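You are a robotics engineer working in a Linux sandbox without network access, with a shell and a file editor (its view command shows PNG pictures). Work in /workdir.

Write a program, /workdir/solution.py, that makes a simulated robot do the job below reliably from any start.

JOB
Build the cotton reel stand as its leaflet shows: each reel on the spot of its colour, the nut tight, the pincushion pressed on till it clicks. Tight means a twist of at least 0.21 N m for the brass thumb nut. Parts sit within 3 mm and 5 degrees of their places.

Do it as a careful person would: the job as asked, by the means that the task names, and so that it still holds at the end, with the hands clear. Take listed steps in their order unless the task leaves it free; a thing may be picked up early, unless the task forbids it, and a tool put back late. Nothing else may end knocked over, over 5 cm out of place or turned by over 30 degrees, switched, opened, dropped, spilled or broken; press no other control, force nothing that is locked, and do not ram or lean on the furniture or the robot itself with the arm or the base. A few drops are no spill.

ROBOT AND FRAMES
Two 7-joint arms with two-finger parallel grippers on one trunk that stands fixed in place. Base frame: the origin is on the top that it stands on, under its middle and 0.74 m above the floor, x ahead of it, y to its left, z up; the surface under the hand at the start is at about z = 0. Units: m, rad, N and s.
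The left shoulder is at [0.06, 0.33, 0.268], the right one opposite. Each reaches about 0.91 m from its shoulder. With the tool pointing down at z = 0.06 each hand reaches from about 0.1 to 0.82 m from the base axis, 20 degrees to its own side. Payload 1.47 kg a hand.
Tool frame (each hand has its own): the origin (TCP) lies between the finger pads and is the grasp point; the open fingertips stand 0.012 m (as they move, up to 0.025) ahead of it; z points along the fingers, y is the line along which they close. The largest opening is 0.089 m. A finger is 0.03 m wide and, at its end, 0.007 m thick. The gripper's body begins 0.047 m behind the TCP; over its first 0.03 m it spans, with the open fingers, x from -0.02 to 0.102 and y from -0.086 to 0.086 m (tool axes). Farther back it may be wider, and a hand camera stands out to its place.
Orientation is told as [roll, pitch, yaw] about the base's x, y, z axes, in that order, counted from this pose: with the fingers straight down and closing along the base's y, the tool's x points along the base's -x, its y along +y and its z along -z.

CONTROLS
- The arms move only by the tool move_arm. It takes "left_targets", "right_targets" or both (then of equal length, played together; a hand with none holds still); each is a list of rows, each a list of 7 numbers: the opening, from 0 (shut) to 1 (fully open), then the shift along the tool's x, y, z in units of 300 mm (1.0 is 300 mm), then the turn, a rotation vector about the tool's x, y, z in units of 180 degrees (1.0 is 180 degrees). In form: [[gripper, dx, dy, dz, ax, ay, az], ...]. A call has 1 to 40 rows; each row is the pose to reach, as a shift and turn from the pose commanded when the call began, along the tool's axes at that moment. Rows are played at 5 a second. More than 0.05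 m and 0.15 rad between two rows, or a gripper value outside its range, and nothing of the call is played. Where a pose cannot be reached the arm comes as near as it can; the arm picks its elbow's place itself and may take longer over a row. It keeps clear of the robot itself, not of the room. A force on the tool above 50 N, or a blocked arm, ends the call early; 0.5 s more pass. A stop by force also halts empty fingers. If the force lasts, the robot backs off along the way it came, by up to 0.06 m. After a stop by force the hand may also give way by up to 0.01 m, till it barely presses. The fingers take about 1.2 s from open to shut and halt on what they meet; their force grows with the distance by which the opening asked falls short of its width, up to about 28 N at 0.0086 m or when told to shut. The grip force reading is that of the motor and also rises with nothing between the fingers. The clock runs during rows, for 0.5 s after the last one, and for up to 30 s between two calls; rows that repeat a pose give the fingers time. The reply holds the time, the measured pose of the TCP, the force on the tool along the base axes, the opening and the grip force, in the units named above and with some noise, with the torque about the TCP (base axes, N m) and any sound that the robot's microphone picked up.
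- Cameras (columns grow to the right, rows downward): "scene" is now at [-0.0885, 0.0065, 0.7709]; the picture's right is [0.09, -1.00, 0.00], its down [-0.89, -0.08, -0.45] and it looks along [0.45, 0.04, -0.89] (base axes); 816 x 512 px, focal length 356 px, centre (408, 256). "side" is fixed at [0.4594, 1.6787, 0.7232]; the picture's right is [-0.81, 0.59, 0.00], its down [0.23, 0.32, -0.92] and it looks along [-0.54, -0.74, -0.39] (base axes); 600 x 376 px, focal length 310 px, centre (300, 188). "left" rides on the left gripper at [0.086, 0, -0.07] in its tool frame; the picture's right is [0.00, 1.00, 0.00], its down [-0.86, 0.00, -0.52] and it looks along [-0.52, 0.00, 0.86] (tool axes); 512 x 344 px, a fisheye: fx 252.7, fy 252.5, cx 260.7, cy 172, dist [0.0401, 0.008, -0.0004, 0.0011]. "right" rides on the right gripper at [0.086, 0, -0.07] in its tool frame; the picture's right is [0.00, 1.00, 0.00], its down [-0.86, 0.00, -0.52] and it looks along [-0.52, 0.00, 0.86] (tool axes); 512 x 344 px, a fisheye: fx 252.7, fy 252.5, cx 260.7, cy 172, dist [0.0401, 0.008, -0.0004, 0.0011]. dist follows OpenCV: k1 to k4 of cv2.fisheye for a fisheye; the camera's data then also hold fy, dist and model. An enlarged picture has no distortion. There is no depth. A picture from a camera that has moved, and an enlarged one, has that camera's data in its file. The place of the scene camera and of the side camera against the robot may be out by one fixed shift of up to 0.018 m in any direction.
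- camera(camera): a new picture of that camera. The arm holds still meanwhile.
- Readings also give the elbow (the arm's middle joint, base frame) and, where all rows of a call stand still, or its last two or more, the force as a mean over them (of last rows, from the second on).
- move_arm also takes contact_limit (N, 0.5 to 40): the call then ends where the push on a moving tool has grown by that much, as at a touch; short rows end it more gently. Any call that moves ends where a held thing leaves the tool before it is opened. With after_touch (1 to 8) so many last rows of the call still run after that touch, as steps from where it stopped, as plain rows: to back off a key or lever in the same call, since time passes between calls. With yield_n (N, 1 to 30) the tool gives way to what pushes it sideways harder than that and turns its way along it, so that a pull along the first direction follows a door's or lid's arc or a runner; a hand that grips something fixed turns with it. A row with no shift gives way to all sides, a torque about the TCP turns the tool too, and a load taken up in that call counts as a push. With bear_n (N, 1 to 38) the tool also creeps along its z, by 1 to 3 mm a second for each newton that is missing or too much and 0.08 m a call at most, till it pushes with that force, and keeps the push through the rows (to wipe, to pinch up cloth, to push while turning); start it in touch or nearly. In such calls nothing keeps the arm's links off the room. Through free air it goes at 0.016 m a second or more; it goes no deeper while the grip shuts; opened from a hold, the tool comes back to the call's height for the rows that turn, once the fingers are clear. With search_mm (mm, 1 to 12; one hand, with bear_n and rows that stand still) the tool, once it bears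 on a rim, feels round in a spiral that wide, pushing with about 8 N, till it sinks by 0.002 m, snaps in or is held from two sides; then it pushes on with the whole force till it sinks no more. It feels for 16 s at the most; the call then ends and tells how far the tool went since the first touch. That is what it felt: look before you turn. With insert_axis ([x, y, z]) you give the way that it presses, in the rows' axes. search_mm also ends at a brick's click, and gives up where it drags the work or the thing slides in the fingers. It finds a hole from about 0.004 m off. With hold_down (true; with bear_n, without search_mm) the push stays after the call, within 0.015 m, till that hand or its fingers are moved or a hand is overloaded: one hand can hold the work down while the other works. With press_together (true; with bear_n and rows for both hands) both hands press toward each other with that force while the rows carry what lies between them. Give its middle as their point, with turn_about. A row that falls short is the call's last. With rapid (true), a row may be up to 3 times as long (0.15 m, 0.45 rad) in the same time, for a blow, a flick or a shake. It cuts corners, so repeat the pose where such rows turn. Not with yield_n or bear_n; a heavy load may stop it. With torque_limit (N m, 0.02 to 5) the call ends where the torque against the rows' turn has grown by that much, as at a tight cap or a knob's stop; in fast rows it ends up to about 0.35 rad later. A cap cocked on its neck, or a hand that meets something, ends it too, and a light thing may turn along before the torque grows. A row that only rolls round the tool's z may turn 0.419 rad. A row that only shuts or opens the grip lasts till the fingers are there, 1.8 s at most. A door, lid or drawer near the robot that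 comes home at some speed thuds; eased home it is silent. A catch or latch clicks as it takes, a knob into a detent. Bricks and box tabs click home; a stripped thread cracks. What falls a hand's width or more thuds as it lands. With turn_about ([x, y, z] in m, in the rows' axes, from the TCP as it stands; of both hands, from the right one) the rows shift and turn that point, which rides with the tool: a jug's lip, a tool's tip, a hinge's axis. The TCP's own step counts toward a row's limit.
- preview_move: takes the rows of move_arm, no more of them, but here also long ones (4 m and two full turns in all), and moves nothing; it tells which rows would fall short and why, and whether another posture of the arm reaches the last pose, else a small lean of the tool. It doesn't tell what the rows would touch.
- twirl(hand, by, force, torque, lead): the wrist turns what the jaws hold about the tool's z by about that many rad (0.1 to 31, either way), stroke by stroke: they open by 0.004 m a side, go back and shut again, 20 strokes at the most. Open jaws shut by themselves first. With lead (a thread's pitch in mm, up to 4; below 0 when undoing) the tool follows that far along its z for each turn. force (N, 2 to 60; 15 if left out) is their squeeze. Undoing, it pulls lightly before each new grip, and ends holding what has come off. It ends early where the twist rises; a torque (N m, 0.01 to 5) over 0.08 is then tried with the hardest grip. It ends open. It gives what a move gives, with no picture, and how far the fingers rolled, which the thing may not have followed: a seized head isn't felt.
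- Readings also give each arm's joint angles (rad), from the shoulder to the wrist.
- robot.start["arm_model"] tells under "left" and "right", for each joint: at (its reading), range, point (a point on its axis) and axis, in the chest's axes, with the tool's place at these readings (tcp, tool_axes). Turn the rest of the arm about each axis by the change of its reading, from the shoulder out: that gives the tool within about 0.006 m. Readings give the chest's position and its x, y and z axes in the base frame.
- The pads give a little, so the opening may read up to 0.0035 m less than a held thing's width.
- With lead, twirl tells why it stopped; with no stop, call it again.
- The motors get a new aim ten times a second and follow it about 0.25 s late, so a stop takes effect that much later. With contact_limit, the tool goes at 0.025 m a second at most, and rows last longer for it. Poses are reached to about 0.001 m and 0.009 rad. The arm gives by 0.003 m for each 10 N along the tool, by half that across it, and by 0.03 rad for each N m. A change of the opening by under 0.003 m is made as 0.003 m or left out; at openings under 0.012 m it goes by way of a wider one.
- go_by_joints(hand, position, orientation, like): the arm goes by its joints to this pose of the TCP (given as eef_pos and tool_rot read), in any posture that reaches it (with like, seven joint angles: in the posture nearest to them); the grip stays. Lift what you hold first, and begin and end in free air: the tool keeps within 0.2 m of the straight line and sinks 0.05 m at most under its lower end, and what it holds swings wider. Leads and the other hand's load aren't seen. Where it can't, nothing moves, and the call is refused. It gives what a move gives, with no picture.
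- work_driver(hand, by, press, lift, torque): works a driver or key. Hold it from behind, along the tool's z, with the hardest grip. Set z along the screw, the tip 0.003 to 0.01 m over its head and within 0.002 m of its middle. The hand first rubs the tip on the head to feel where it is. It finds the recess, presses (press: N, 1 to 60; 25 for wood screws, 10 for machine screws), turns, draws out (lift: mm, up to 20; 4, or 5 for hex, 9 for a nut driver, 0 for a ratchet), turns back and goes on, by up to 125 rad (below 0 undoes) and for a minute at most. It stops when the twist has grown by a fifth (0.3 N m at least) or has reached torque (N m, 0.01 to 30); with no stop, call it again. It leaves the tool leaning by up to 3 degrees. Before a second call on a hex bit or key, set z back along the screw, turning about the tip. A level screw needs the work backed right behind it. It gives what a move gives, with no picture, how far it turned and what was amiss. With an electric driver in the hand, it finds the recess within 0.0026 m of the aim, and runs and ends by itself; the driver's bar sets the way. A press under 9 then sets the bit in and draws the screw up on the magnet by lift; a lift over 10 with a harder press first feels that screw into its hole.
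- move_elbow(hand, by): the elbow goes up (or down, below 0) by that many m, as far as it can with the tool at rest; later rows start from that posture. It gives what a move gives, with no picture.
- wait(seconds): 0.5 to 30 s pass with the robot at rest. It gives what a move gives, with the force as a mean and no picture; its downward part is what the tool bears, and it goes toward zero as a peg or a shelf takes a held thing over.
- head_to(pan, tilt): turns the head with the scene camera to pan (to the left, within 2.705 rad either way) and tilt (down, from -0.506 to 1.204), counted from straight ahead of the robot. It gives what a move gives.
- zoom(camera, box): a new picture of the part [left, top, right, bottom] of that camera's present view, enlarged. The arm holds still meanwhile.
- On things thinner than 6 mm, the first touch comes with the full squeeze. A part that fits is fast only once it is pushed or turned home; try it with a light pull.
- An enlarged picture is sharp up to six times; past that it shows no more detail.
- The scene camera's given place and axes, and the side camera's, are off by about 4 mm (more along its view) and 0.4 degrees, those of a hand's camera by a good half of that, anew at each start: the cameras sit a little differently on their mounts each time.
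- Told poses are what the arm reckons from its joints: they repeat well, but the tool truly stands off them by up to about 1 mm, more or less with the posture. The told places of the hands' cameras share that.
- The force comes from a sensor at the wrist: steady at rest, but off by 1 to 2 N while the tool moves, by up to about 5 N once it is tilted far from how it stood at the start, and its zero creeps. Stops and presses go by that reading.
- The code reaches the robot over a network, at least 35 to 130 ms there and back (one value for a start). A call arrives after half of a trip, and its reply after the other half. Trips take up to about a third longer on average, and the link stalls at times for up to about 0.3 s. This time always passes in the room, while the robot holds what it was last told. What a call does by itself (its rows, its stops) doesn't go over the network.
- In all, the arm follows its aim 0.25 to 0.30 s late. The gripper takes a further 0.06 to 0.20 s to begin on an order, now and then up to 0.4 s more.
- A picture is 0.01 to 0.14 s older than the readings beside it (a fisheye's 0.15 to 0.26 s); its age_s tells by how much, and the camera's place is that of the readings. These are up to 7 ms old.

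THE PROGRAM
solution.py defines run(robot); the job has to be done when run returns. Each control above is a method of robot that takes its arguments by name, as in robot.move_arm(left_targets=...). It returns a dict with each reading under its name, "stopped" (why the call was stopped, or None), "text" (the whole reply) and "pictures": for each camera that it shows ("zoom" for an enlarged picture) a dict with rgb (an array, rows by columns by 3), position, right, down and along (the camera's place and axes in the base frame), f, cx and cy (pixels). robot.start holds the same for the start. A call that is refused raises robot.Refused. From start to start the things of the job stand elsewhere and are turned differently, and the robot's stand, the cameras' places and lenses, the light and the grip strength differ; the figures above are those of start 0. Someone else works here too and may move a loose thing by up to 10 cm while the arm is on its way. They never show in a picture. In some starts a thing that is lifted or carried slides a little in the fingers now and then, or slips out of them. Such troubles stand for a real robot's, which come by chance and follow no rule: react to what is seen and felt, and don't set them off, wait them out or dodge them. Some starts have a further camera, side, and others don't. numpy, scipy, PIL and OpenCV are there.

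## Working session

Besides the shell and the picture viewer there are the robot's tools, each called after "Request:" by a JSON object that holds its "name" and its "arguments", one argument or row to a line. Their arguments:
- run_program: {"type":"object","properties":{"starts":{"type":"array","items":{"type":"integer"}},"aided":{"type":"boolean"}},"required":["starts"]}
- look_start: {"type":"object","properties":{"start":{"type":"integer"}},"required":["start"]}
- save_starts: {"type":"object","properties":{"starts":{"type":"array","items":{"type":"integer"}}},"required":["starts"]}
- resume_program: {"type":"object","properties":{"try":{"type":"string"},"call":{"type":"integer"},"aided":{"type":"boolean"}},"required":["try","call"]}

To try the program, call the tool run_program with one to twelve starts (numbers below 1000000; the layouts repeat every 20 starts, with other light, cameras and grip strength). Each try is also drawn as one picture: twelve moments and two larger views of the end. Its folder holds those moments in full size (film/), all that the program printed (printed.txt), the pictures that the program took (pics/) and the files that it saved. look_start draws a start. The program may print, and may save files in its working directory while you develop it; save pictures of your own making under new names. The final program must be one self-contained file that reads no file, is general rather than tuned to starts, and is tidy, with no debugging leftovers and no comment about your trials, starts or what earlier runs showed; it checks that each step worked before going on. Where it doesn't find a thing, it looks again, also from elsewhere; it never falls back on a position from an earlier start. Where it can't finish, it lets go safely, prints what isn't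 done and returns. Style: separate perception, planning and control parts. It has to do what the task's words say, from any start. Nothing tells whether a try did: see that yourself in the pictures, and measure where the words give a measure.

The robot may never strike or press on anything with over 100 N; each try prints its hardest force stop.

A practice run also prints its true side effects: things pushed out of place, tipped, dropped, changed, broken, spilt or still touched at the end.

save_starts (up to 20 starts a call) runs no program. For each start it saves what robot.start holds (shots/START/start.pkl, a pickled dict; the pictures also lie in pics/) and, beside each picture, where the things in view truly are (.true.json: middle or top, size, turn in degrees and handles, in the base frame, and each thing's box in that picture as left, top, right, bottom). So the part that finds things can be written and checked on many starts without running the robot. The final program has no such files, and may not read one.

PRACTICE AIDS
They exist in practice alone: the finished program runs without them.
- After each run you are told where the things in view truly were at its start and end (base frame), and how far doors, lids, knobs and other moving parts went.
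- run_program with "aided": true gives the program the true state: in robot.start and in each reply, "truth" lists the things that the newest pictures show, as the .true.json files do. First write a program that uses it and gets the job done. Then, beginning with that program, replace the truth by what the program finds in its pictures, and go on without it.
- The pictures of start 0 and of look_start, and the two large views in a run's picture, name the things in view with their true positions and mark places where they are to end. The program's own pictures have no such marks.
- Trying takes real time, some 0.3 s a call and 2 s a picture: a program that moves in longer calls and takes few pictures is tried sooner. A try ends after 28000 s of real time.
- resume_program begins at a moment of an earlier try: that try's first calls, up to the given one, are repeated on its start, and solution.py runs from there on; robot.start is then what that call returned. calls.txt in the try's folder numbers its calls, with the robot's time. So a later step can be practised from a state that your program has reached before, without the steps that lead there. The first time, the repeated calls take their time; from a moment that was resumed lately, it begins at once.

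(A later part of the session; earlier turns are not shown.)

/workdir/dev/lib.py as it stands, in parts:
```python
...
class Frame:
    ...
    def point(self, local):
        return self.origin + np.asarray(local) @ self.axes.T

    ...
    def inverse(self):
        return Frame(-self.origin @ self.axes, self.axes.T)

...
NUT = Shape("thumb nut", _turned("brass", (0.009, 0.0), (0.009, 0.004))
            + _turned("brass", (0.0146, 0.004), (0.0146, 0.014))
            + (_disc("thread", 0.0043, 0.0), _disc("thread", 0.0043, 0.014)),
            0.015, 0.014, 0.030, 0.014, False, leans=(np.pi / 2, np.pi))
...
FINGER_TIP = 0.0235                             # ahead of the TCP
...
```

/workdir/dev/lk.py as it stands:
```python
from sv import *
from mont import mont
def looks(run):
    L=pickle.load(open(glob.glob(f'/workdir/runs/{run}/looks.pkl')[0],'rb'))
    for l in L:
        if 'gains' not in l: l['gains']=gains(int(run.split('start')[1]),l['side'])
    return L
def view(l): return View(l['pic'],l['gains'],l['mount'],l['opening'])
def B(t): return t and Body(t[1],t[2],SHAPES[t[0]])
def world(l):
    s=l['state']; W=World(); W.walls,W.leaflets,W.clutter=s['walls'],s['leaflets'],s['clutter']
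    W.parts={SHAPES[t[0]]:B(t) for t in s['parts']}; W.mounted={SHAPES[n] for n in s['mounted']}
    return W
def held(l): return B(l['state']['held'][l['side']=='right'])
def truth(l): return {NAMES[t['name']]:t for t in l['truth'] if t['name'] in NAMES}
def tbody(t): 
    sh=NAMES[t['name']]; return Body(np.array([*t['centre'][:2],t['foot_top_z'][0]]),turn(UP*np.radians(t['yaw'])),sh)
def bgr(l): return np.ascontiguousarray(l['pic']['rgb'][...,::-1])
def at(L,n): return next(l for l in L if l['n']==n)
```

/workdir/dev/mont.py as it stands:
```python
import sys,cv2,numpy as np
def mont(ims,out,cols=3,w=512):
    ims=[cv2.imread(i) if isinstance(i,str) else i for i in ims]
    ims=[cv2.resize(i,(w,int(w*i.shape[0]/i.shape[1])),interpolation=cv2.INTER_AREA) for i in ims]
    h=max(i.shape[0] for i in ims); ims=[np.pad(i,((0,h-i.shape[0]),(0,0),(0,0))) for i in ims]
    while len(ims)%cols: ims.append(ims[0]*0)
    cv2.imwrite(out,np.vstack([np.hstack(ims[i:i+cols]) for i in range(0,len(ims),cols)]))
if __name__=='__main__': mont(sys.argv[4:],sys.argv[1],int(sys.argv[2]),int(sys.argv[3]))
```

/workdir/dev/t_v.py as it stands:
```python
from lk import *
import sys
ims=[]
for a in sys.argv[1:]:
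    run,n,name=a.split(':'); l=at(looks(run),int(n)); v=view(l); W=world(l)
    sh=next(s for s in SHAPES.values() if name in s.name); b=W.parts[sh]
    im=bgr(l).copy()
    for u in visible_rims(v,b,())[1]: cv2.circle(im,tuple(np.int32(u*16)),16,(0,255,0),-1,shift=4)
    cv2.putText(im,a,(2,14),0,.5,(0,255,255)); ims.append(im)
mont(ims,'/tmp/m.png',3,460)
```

```bash
cd /workdir && cut -c1-330 runs/029_start17/trace.txt
```

```text
[ 33   56.6] calib 4 [-0.6, -1.0, -5.9, 1.2, -1.4, 3.5] base [0.4087 0.0511 0.    ] 94.5 miss 0.1
[ 57   87.5] calib 4 [1.7, -0.4, -2.0, 0.8, -3.1, 1.7] base [0.4084 0.0521 0.    ] 94.4 miss 0.2
[ 75  129.7] shift [-4.2, 7.7, 1.0] walls (0.7460000000000002, -0.558)
[ 79  138.4] grasp right tilt -0.0 yaw -90 [ 0.3699 -0.2875  0.    ]
[ 83  143.1]     measure thumb nu sup 0.85 n 99 d [-0.4, -0.4, -0.0] rot [0.0, 0.0, 0.0]
[ 85  144.6]     measure thumb nu sup 0.93 n 82 d [-0.7, -0.7, -0.0] rot [0.0, 0.0, 0.0]
[ 89  150.7]     line_up thumb nu sup 0.99 n 83 d [-0.9, -0.0, 1.0] rot [0.7, 0.0, 0.0]
[ 89  150.7]     track base sup 0.99 n 269 d [0.1, 0.1, 0.0] rot [0.0, 0.0, 0.1]
[ 90  152.3] == OVER PIN thumb nut true ([409.0, 51.0, 204.0], 0) base [408.6, 52.2, 0.0]
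[ 97  160.6]   * move_arm {} [0.1597, -0.0134, 0.2399] F [-0.9, -0.4, 0.3] open 0.0359 right joints allow a turn about the tool's z of: [3.142, -2.793] | heard: thud
[ 97  160.6] == DROP thumb nut
[102  172.8] == search ['thumb nut']
[114  181.2] == sweep thumb nut
[126  232.9]     seen thumb nut [130.0, -95.4, 13.6] lean 90 true ([130.0, -98.0, 12.0], 47)
[129  244.4] == aside thumb nut
[135  257.5] grasp right tilt -0.3 yaw 106 [ 0.1316 -0.0886  0.0136]
[136  257.5]     seen thumb nut [131.4, -94.1, 13.6] lean 90 true ([130.0, -98.0, 12.0], 47)
[139  263.9]     measure thumb nu sup 0.44 n 116 d [0.4, 2.4, 0.1] rot [0.0, -0.0, 18.6]
[141  265.8]     measure thumb nu sup 0.49 n 104 d [0.9, 2.5, 0.3] rot [0.0, -0.0, 11.8]
[142  267.6] == aside upper tier
[142  267.6] !! MISHAP the thumb nut can't be moved
[143  271.0] == search ['thumb nut']
[155  280.5] == sweep thumb nut
[185  366.8]     seen thumb nut [349.7, 28.6, 39.6] lean 90 true ([304.0, -456.0, 470.0], 27)
[188  379.0] == aside thumb nut
[196  392.3]   * move_arm {'contact_limit': 4.0} [0.1523, -0.029, 0.0302] F [-0.9, 0.4, -1.4] open 0.0309 right joints allow a turn about the tool's z of: [2.094, -4.014] | stopped in row 3 (right hand): the force on the tool changed by as much as was asked; the commanded pose now lies on the row's line, as far along as the tool
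[199  399.1]   * move_arm {} [0.2462, -0.0774, 0.2176] F [-0.7, 0.2, -0.7] open 0.0487 right joints allow a turn about the tool's z of: [4.014, -4.014] | the right forearm leant on something, up to 59 N | hardest press of base, trunk or arm so far: 57 N | stops so far: 1 | stopped in row 8 (right hand): the arm was blocked (fore
[199  399.1] !! MISHAP the right arm was stopped: stopped in row 8 (right hand): the arm was blocked (forearm on something outside); the commanded pose is now the measured one
[202  402.8]   * move_arm {} [0.2685, -0.1023, 0.2418] F [-0.8, 0.0, -0.6] open 0.0487 right joints allow a turn about the tool's z of: [3.84, -4.189] | the right forearm leant on something, up to 47 N | hardest press of base, trunk or arm so far: 57 N | stops so far: 2 | stopped in row 3 (right hand): the arm was blocked (forea
[202  402.8] !! MISHAP the right arm was stopped: stopped in row 3 (right hand): the arm was blocked (forearm on something outside); the commanded pose is now the measured one
[205  407.9] grasp right tilt 0.6 yaw -151 [ 0.1539 -0.0234  0.0136]
[206  407.9]     seen thumb nut [167.3, -15.3, 7.0] lean 0 true ([167.0, -16.0, 7.0], 0)
[206  407.9] !! MISHAP the thumb nut rests another way up than it seemed
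[219  438.6] grasp left tilt -0.0 yaw -120 [ 0.1673 -0.0153  0.    ]
[220  438.6]     seen thumb nut [167.1, -15.7, 7.0] lean 0 true ([167.0, -16.0, 7.0], 0)
[223  445.6]     measure thumb nu sup 0.87 n 101 d [-0.8, -0.1, 0.0] rot [0.0, 0.0, 0.0]
[225  447.3]     measure thumb nu sup 0.88 n 88 d [-0.5, -1.2, 0.0] rot [0.0, 0.0, 0.0]
[229  453.1]     line_up thumb nu sup 0.97 n 88 d [-0.5, 0.0, 0.7] rot [1.1, -0.6, -0.0]
[229  453.1]     track base sup 1.0 n 277 d [0.1, -0.6, 0.0] rot [0.0, 0.0, 0.1]
[230  454.7] == OVER PIN thumb nut true ([409.0, 53.0, 204.0], 0) base [408.6, 51.6, 0.0]
[234  460.9]   * move_arm {} [0.1627, -0.0145, 0.2316] F [0.3, 0.5, 1.4] open 0.0376 left joints allow a turn about the tool's z of: [6.109, -1.396] | heard: thud | hardest press of base, trunk or arm so far: 57 N | stops so far: 2
[234  460.9] == DROP thumb nut
[242  472.2] == search ['thumb nut']
[254  480.4] == sweep thumb nut
[296  595.7]     seen thumb nut [105.4, -162.9, 13.6] lean 90 true ([115.0, -132.0, 22.0], 90)
[304  614.5] grasp right tilt -0.0 yaw -120 [ 0.3405 -0.1135  0.    ]
[308  621.7]     measure pincushi sup 0.82 n 80 d [0.2, -0.7, -0.0] rot [0.0, 0.0, 0.0]
[310  623.8]     measure pincushi sup 0.85 n 65 d [-0.3, -1.4, -0.0] rot [0.0, 0.0, 0.0]
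[314  629.0]     line_up pincushi sup 0.82 n 71 d [0.4, 0.1, 0.2] rot [1.9, -1.1, 0.0]
[314  629.0]     track base sup 0.99 n 272 d [-0.3, 0.1, 0.0] rot [0.0, 0.0, -0.1]
[315  630.6] == OVER PIN pincushion true ([410.0, 51.0, 216.0], 0) base [408.3, 51.7, 0.0]
[322  638.9]   * move_arm {} [0.1615, -0.0172, 0.2362] F [-0.8, -1.1, 0.1] open 0.0556 right joints allow a turn about the tool's z of: [2.967, -3.316] | heard: thud | hardest press of base, trunk or arm so far: 57 N | stops so far: 2
[322  638.9] == DROP pincushion
[327  650.8] == search ['pincushion']
[339  659.5] == sweep pincushion
[345  700.0]     seen pincushion [112.7, -84.3, 18.2] lean 180 true ([115.0, -86.0, 21.0], 168)
[348  719.3] == aside thumb nut
[348  719.3] == aside upper tier
[351  733.8] grasp right tilt 0.58 yaw -165 [ 0.1283 -0.1569  0.    ]
[352  733.8]     seen pincushion [113.6, -83.8, 18.2] lean 180 true ([115.0, -86.0, 21.0], 168)
[352  733.8] !! MISHAP the upper tier is not where it was
[356  764.3] == search ['upper tier']
[368  772.5]     seen pincushion [113.0, -84.1, 18.2] lean 180 true ([115.0, -86.0, 21.0], 168)
[374  811.4] == aside thumb nut
[374  811.4] == aside upper tier
[380  824.6] grasp right tilt 0.58 yaw -165 [ 0.1278 -0.156   0.    ]
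[381  824.6]     seen pincushion [113.2, -85.3, 18.2] lean 180 true ([115.0, -86.0, 21.0], 168)
[381  824.6] !! MISHAP the upper tier is not where it was
[385  846.1] == search ['upper tier']
[397  854.2]     seen pincushion [113.0, -84.0, 18.2] lean 180 true ([115.0, -86.0, 21.0], 168)
[403  893.1] == aside thumb nut
[403  893.1] == aside upper tier
[406  907.4] grasp right tilt -0.6 yaw 30 [ 0.1278 -0.156   0.    ]
[407  907.4]     seen pincushion [113.1, -83.7, 18.2] lean 180 true ([115.0, -86.0, 21.0], 168)
[409  917.4]   * move_arm {'contact_limit': 8.0} [0.1294, -0.1561, 0.0638] F [-0.4, -2.0, 2.4] open 0.0389 right joints allow a turn about the tool's z of: [5.934, -0.175] | hardest press of base, trunk or arm so far: 57 N | stops so far: 2 | stopped in row 5 (right hand): the force on the tool changed by as much as was asked; t
[409  917.4] !! MISHAP the fingers met something beside the upper tier
[412  927.6] == aside thumb nut
[412  927.6] == aside upper tier
[415  942.5] grasp right tilt -0.6 yaw 30 [ 0.1288 -0.1558  0.    ]
[416  942.5]     seen pincushion [114.4, -83.4, 18.2] lean 180 true ([115.0, -86.0, 21.0], 168)
[418  953.1]   * move_arm {'contact_limit': 8.0} [0.1292, -0.1554, 0.0637] F [-0.4, -2.0, 2.3] open 0.0389 right joints allow a turn about the tool's z of: [5.934, -0.175] | hardest press of base, trunk or arm so far: 57 N | stops so far: 2 | stopped in row 5 (right hand): the force on the tool changed by as much as was asked; t
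[418  953.1] !! MISHAP the fingers met something beside the upper tier
[421  963.3] == aside thumb nut
[421  963.3] == aside upper tier
[424  977.8] grasp right tilt -0.6 yaw 30 [ 0.1289 -0.1557  0.    ]
[425  977.8]     seen pincushion [114.8, -83.6, 18.2] lean 180 true ([116.0, -86.0, 21.0], 168)
[427  988.7]   * move_arm {'contact_limit': 8.0} [0.1291, -0.1558, 0.0639] F [-0.3, -2.0, 2.0] open 0.0389 right joints allow a turn about the tool's z of: [5.934, -0.175] | hardest press of base, trunk or arm so far: 57 N | stops so far: 2 | stopped in row 5 (right hand): the force on the tool changed by as much as was asked; t
[427  988.7] !! MISHAP the fingers met something beside the upper tier
[430  998.4] == aside thumb nut
[430  998.4] == aside upper tier
[436 1010.3] grasp right tilt 0.58 yaw -165 [ 0.1288 -0.1559  0.    ]
[437 1010.3]     seen pincushion [114.8, -84.0, 18.2] lean 180 true ([116.0, -86.0, 21.0], 168)
[437 1010.3] !! MISHAP the upper tier is not where it was
[441 1042.2] == search ['upper tier']
[453 1050.4]     seen pincushion [114.9, -83.9, 18.2] lean 180 true ([116.0, -86.0, 21.0], 168)
[459 1089.4] == aside thumb nut
[459 1089.4] == aside upper tier
[462 1103.3] grasp right tilt -0.6 yaw 30 [ 0.1278 -0.156   0.    ]
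[463 1103.3]     seen pincushion [115.1, -83.6, 18.2] lean 180 true ([116.0, -86.0, 21.0], 168)
[465 1113.3]   * move_arm {'contact_limit': 8.0} [0.1297, -0.1553, 0.0639] F [-0.5, -1.5, 2.3] open 0.0389 right joints allow a turn about the tool's z of: [5.934, -0.175] | hardest press of base, trunk or arm so far: 57 N | stops so far: 2 | stopped in row 5 (right hand): the force on the tool changed by as much as was asked; t
[465 1113.3] !! MISHAP the fingers met something beside the upper tier
[468 1123.5] == FAILED thumb nut 7 attempts at one step failed
[468 1123.5] end cpu 713
```

```bash
cd /workdir && cut -c1-230 runs/029_start4/trace.txt; cut -c1-230 runs/029_start9/trace.txt | head -50
```

```text
[ 28   52.5] calib 4 [-1.4, 2.7, -1.5, 0.2, 1.7, -3.4] base [ 0.4186 -0.1245  0.    ] 0.6 miss 0.1
[ 46   92.8] shift [-4.1, 10.1, -14.1] walls (0.7660000000000002, -0.7780000000000002)
[ 49   98.0] grasp right tilt -0.0 yaw -90 [ 0.228  -0.5411 -0.    ]
[ 53  103.1]     measure thumb nu sup 0.88 n 103 d [0.1, 0.1, 0.0] rot [0.0, 0.0, 0.0]
[ 55  104.9]     measure thumb nu sup 0.92 n 90 d [-0.2, -0.2, -0.0] rot [0.0, 0.0, 0.0]
[ 58  110.3]   * move_arm {} [0.4296, -0.285, 0.241] F [0.9, -0.3, 0.5] open 0.0 right joints allow a turn about the tool's z of: [5.411, -1.571] | heard: thud | stopped in row 15 (right hand): the held thing left the tool; the co
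[ 58  110.3] !! MISHAP the right arm was stopped: stopped in row 15 (right hand): the held thing left the tool; the commanded pose is now the measured one
[ 61  114.5] == search ['thumb nut']
[ 73  123.2]     seen thumb nut [390.9, -424.2, 7.0] lean 180 true ([388.0, -422.0, 7.0], 0)
[ 79  157.0] == aside thumb nut
[ 85  183.1] grasp right tilt 0.58 yaw -150 [ 0.3909 -0.4242  0.014 ]
[ 86  183.1]     seen thumb nut [389.2, -421.5, 7.0] lean 0 true ([388.0, -422.0, 7.0], 0)
[ 86  183.1] !! MISHAP the thumb nut rests another way up than it seemed
[ 93  199.8] grasp right tilt -0.0 yaw -150 [ 0.3892 -0.4215  0.    ]
[ 94  199.8]     seen thumb nut [388.2, -421.6, 7.0] lean 0 true ([388.0, -422.0, 7.0], 0)
[ 97  205.7]     measure thumb nu sup 0.89 n 103 d [-0.4, -0.4, -0.0] rot [0.0, 0.0, 0.0]
[ 99  207.3]     measure thumb nu sup 0.93 n 86 d [-0.9, -1.8, -0.0] rot [0.0, 0.0, 0.0]
[106  215.6]     line_up thumb nu sup 0.96 n 87 d [-0.3, 0.1, 0.3] rot [0.2, -0.4, 0.0]
[106  215.6]     track base sup 1.0 n 277 d [-0.0, -0.2, 0.0] rot [0.0, 0.0, -0.3]
[107  217.2] == OVER PIN thumb nut true ([418.0, -123.0, 204.0], 0) base [418.6, -124.7, 0.0]
[114  225.5]   * move_arm {} [0.3006, 0.1203, 0.2302] F [0.4, -0.6, 0.6] open 0.036 right joints allow a turn about the tool's z of: [2.443, -3.665] | heard: thud
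[114  225.5] == DROP thumb nut
[119  236.0] == search ['thumb nut']
[131  244.8]     seen thumb nut [297.5, 115.8, 7.4] lean 3 true ([299.0, 116.0, 7.0], 180)
[146  293.8] grasp right tilt -0.0 yaw -150 [0.2972 0.1156 0.0004]
[147  293.8]     seen thumb nut [299.5, 116.5, 7.0] lean 180 true ([299.0, 116.0, 7.0], 180)
[147  293.8] !! MISHAP the thumb nut rests another way up than it seemed
[154  308.7] == aside thumb nut
[163  350.2] grasp left tilt 0.58 yaw 75 [0.2995 0.1165 0.014 ]
[164  350.2]     seen thumb nut [295.7, 110.4, 7.0] lean 180 true ([299.0, 116.0, 7.0], 180)
[167  360.8]     measure thumb nu sup 0.28 n 122 d [11.1, -1.6, -7.3] rot [0.0, 0.0, 0.0]
[168  362.6] !! MISHAP the fingers did not close on the thumb nut
[175  373.5] == aside thumb nut
[181  413.4] grasp left tilt 0.58 yaw 135 [0.2957 0.1104 0.014 ]
[182  413.4]     seen thumb nut [301.2, 116.2, 7.0] lean 180 true None
[185  427.2]     measure thumb nu sup 0.18 n 124 d [4.4, -0.1, -2.9] rot [0.0, 0.0, 0.0]
[186  429.1] !! MISHAP the fingers did not close on the thumb nut
[191  438.5] == aside thumb nut
[197  478.7] grasp right tilt 0.58 yaw -120 [0.3012 0.1162 0.014 ]
[198  478.7]     seen thumb nut [294.8, 124.5, 7.0] lean 180 true None
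[201  490.6]     measure thumb nu sup 0.54 n 123 d [1.3, -0.3, -0.9] rot [0.0, 0.0, 0.0]
[202  492.6]   * move_arm {} [0.3019, 0.1371, 0.0318] F [0.8, 0.9, 1.4] open 0.0 right joints allow a turn about the tool's z of: [3.142, -3.491] | stopped in row 1 (right hand): the held thing left the tool; the commanded pose is
[202  492.6] !! MISHAP the fingers did not close on the thumb nut
[207  504.2] == aside thumb nut
[213  545.4] grasp right tilt 0.58 yaw -120 [0.2948 0.1245 0.014 ]
[214  545.4]     seen thumb nut [286.4, 119.1, 7.0] lean 180 true None
[217  558.3]     measure thumb nu sup 0.56 n 123 d [0.9, -0.2, -0.6] rot [0.0, 0.0, 0.0]
[218  560.1]   * move_arm {} [0.2939, 0.1326, 0.034] F [0.5, 0.7, 1.7] open 0.0 right joints allow a turn about the tool's z of: [3.142, -3.491] | stopped in row 1 (right hand): the held thing left the tool; the commanded pose is 
[218  560.1] !! MISHAP the fingers did not close on the thumb nut
[223  571.4] == aside thumb nut
[229  610.3] grasp left tilt 0.58 yaw 150 [0.2864 0.1191 0.014 ]
[230  610.3]     seen thumb nut [287.3, 111.5, 7.0] lean 180 true ([283.0, 115.0, 7.0], 180)
[233  621.4]     measure thumb nu sup 0.22 n 124 d [5.2, -0.3, -3.4] rot [0.0, 0.0, 0.0]
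[234  623.3]   * move_arm {} [0.2999, 0.1047, 0.0328] F [0.0, -0.3, 1.0] open 0.0 left joints allow a turn about the tool's z of: [4.014, -2.967] | stopped in row 1 (left hand): the held thing left the tool; the commanded pose is 
[234  623.3] !! MISHAP the fingers did not close on the thumb nut
[239  632.8] == aside thumb nut
[248  676.1] grasp right tilt 0.58 yaw 165 [0.2873 0.1115 0.014 ]
[249  676.1]     seen thumb nut [279.9, 116.3, 7.0] lean 180 true ([279.0, 117.0, 7.0], 180)
[252  688.6]     measure thumb nu sup 0.75 n 123 d [1.4, -0.1, -0.9] rot [0.0, 0.0, 0.0]
[253  689.9]   * move_arm {} [0.2942, 0.1126, 0.0321] F [2.1, 0.8, 2.6] open 0.0 right joints allow a turn about the tool's z of: [2.443, -4.887] | stopped in row 1 (right hand): the held thing left the tool; the commanded pose is
[253  689.9] !! MISHAP the fingers did not close on the thumb nut
[258  701.2] == FAILED thumb nut 7 attempts at one step failed
[258  701.2] end cpu 380
[ 33   57.0] calib 4 [-2.6, -0.5, 0.6, -0.6, -5.1, 0.4] base [0.3788 0.0594 0.    ] -89.9 miss 0.1
[ 57   88.3] calib 4 [-2.7, 0.0, -1.5, 2.9, -1.5, 5.1] base [0.3777 0.0596 0.    ] -90.1 miss 0.1
[ 74  123.7] shift [-7.3, 8.1, -3.4] walls (0.7540000000000002, -0.5700000000000001)
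[ 83  136.8] grasp left tilt -0.0 yaw -165 [ 0.2309 -0.0663  0.    ]
[ 87  143.3]     measure thumb nu sup 0.9 n 99 d [0.0, -0.5, 0.0] rot [0.0, 0.0, 0.0]
[ 89  144.9]     measure thumb nu sup 0.91 n 88 d [0.3, -0.2, 0.0] rot [0.0, 0.0, 0.0]
[ 93  150.0]     line_up thumb nu sup 0.91 n 93 d [-1.0, 0.1, 1.1] rot [0.2, -0.7, -0.0]
[ 93  150.0]     track base sup 1.0 n 260 d [1.3, 0.2, 0.0] rot [0.0, 0.0, 0.1]
[ 94  151.6] == OVER PIN thumb nut true ([377.0, 59.0, 204.0], 0) base [379.0, 59.8, 0.0]
[ 98  157.6]   * move_arm {} [0.206, -0.1186, 0.2648] F [-0.4, 0.1, -0.1] open 0.0381 left joints allow a turn about the tool's z of: [4.189, -1.92] | heard: thud
[ 98  157.6] == DROP thumb nut
[106  170.3] == search ['thumb nut']
[118  178.8]     seen thumb nut [40.1, -56.0, 13.6] lean 90 true ([40.0, -57.0, 14.0], 90)
[124  206.8] == aside thumb nut
[124  206.8] !! MISHAP the thumb nut can't be moved
[124  206.8] == search ['thumb nut']
[136  219.4]     seen thumb nut [40.2, -57.0, 13.6] lean 90 true ([40.0, -57.0, 14.0], 90)
[142  244.9] == aside thumb nut
[142  244.9] !! MISHAP the thumb nut can't be moved
[142  244.9] == search ['thumb nut']
[154  257.4]     seen thumb nut [40.0, -56.4, 13.6] lean 90 true ([40.0, -57.0, 14.0], 90)
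[160  285.8] == aside thumb nut
[160  285.8] !! MISHAP the thumb nut can't be moved
[160  285.8] == search ['thumb nut']
[172  298.4]     seen thumb nut [39.8, -56.6, 13.6] lean 90 true ([40.0, -57.0, 14.0], 90)
[178  326.6] == aside thumb nut
[178  326.6] !! MISHAP the thumb nut can't be moved
[178  326.6] == search ['thumb nut']
[190  339.1]     seen thumb nut [39.8, -56.8, 13.6] lean 90 true ([40.0, -57.0, 14.0], 90)
[196  367.0] == aside thumb nut
[196  367.0] !! MISHAP the thumb nut can't be moved
[196  367.0] == search ['thumb nut']
[208  379.4]     seen thumb nut [39.8, -56.9, 13.6] lean 90 true ([40.0, -57.0, 14.0], 90)
[214  407.1] == aside thumb nut
[214  407.1] !! MISHAP the thumb nut can't be moved
[214  407.1] == search ['thumb nut']
[226  419.4]     seen thumb nut [40.5, -57.4, 13.6] lean 90 true ([40.0, -57.0, 14.0], 90)
[232  448.1] == aside thumb nut
[232  448.1] !! MISHAP the thumb nut can't be moved
[232  448.1] == FAILED thumb nut 7 attempts at one step failed
[232  448.1] end cpu 213
```

View /workdir/runs/029_start17/film.png

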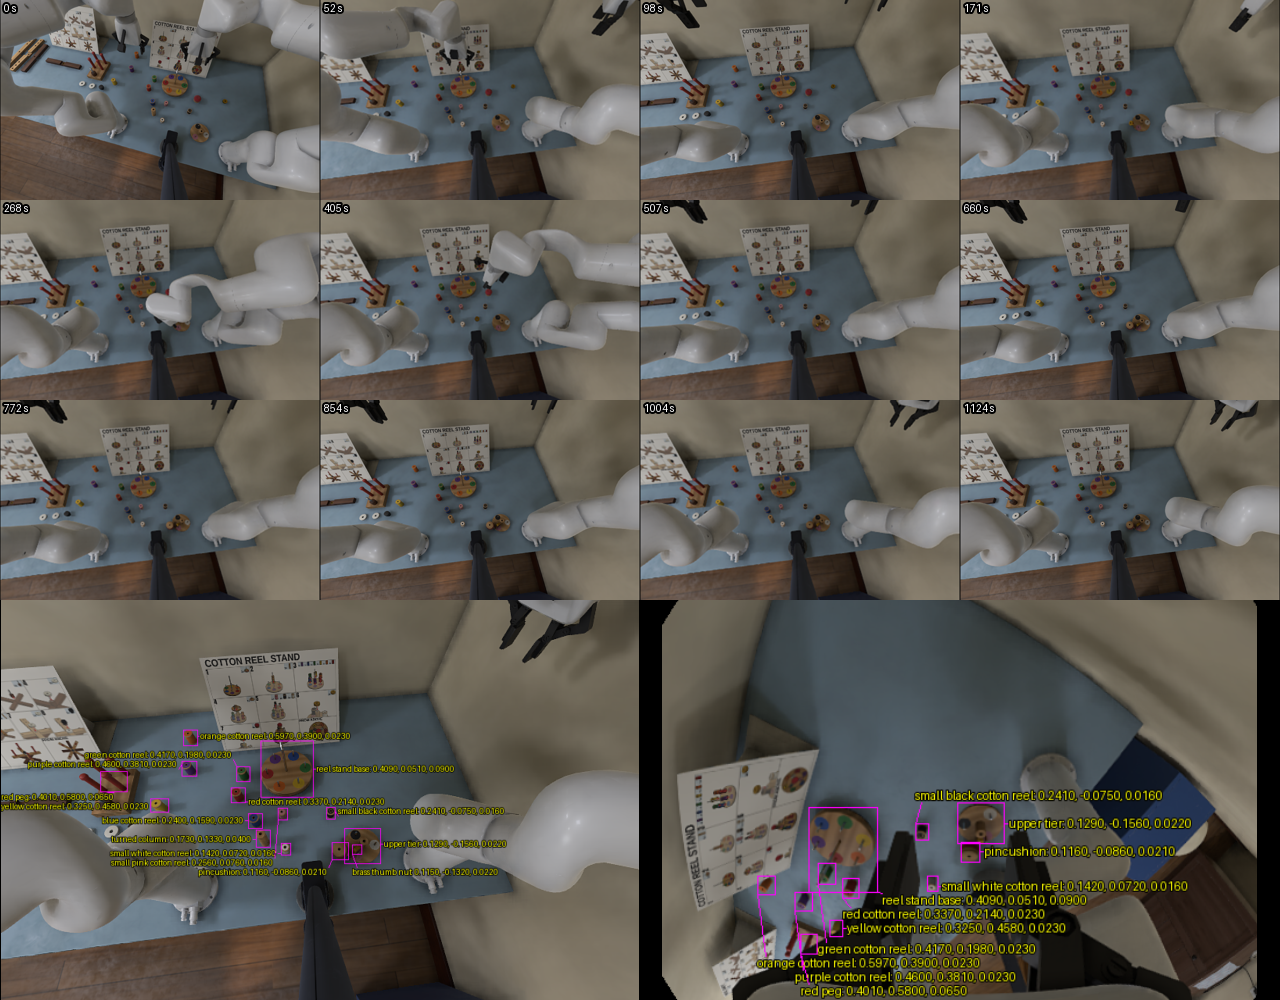

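```bash
cd /workdir && sed -n 186,206p runs/029_start17/calls.txt | cut -c1-420; ls runs/029_start17/film
```

```text
186 374.3 s preview_move
187 377.3 s move_arm
188 379.0 s go_by_joints
189 379.9 s preview_move
190 382.5 s move_arm
191 384.1 s go_by_joints
192 384.1 s preview_move
193 387.1 s move_arm
194 388.7 s go_by_joints
195 390.1 s move_arm
196 392.3 s move_arm
197 393.5 s move_arm
198 395.1 s move_arm
199 399.1 s move_arm
200 400.4 s move_arm
201 400.8 s preview_move
202 402.8 s move_arm
203 405.3 s move_arm
204 405.3 s preview_move
205 407.9 s move_arm
206 408.0 s zoom
00_0s.png
01_52s.png
02_98s.png
03_171s.png
04_268s.png
05_405s.png
06_507s.png
07_660s.png
08_772s.png
09_854s.png
10_1004s.png
11_1124s.png
```

```bash
cd /workdir/dev && cat > t_q.py <<'EOF'
from lk import *
for run,n in [('029_start4',167),('029_start4',201),('029_start4',252),('028_start17',885),('028_start17',913),('028_start17',938),('028_start17',848)]:
    l=at(looks(run),n); v=view(l); W=world(l); b=W.parts[NUT]; t=truth(l).get(NUT)
    print(run,n,'tool',np.round(v.tool.origin*1000,1),'tilt',round(-np.arcsin(v.tool.axes[2,0]),2),'middle in tool',np.round(v.tool.inverse().point(b.middle)*1000,1),'true',t and np.round(v.tool.inverse().point(np.array(t['centre']))*1000,1),
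      'corner',np.round((v.tool.point([0.015,0,FINGER_TIP])-b.middle*[1,1,0])*1000,1))
EOF
python3 t_q.py; python3 t_v.py 029_start4:164:nut 029_start4:167:nut 029_start4:182:nut 029_start4:201:nut 029_start4:249:nut 029_start4:252:nut
```

```text
029_start4 167 tool [291.4  96.3  29.8] tilt 0.58 middle in tool [ 0.2 -0.5 27.1] true [-5.1 -2.2 30.5] corner [ -4.2 -13.8   1.9]
029_start4 201 tool [301.5 137.6  30.4] tilt 0.58 middle in tool [ 0.6  0.9 27.6] true None corner [ 6.4 12.8  2.5]
029_start4 252 tool [293.3 113.1  30.7] tilt 0.58 middle in tool [ 1.5  0.4 27.4] true [ 0.6 -0.1 28. ] corner [13.1 -3.   2.9]
028_start17 885 tool [ 507.8 -240.3   30.5] tilt 0.58 middle in tool [ 0.4  0.3 27.8] true [-0.1  1.3 28.1] corner [-4.1 14.   2.6]
028_start17 913 tool [ 498.7 -255.9   31.4] tilt 0.58 middle in tool [ 1.4  0.3 28.3] true [ 1.4  0.9 28.2] corner [-14.   -0.3   3.5]
028_start17 938 tool [201.  119.6  30.7] tilt 0.35 middle in tool [ 6.5  0.2 15.8] true [ 5.6  0.4 15.7] corner [-4.7 -2.6  3.5]
028_start17 848 tool [ 371.3 -287.1   26.5] tilt 0.0 middle in tool [-0.  -0.  19.5] true [-0.9  0.8 19.5] corner [-0. 15.  3.]
```

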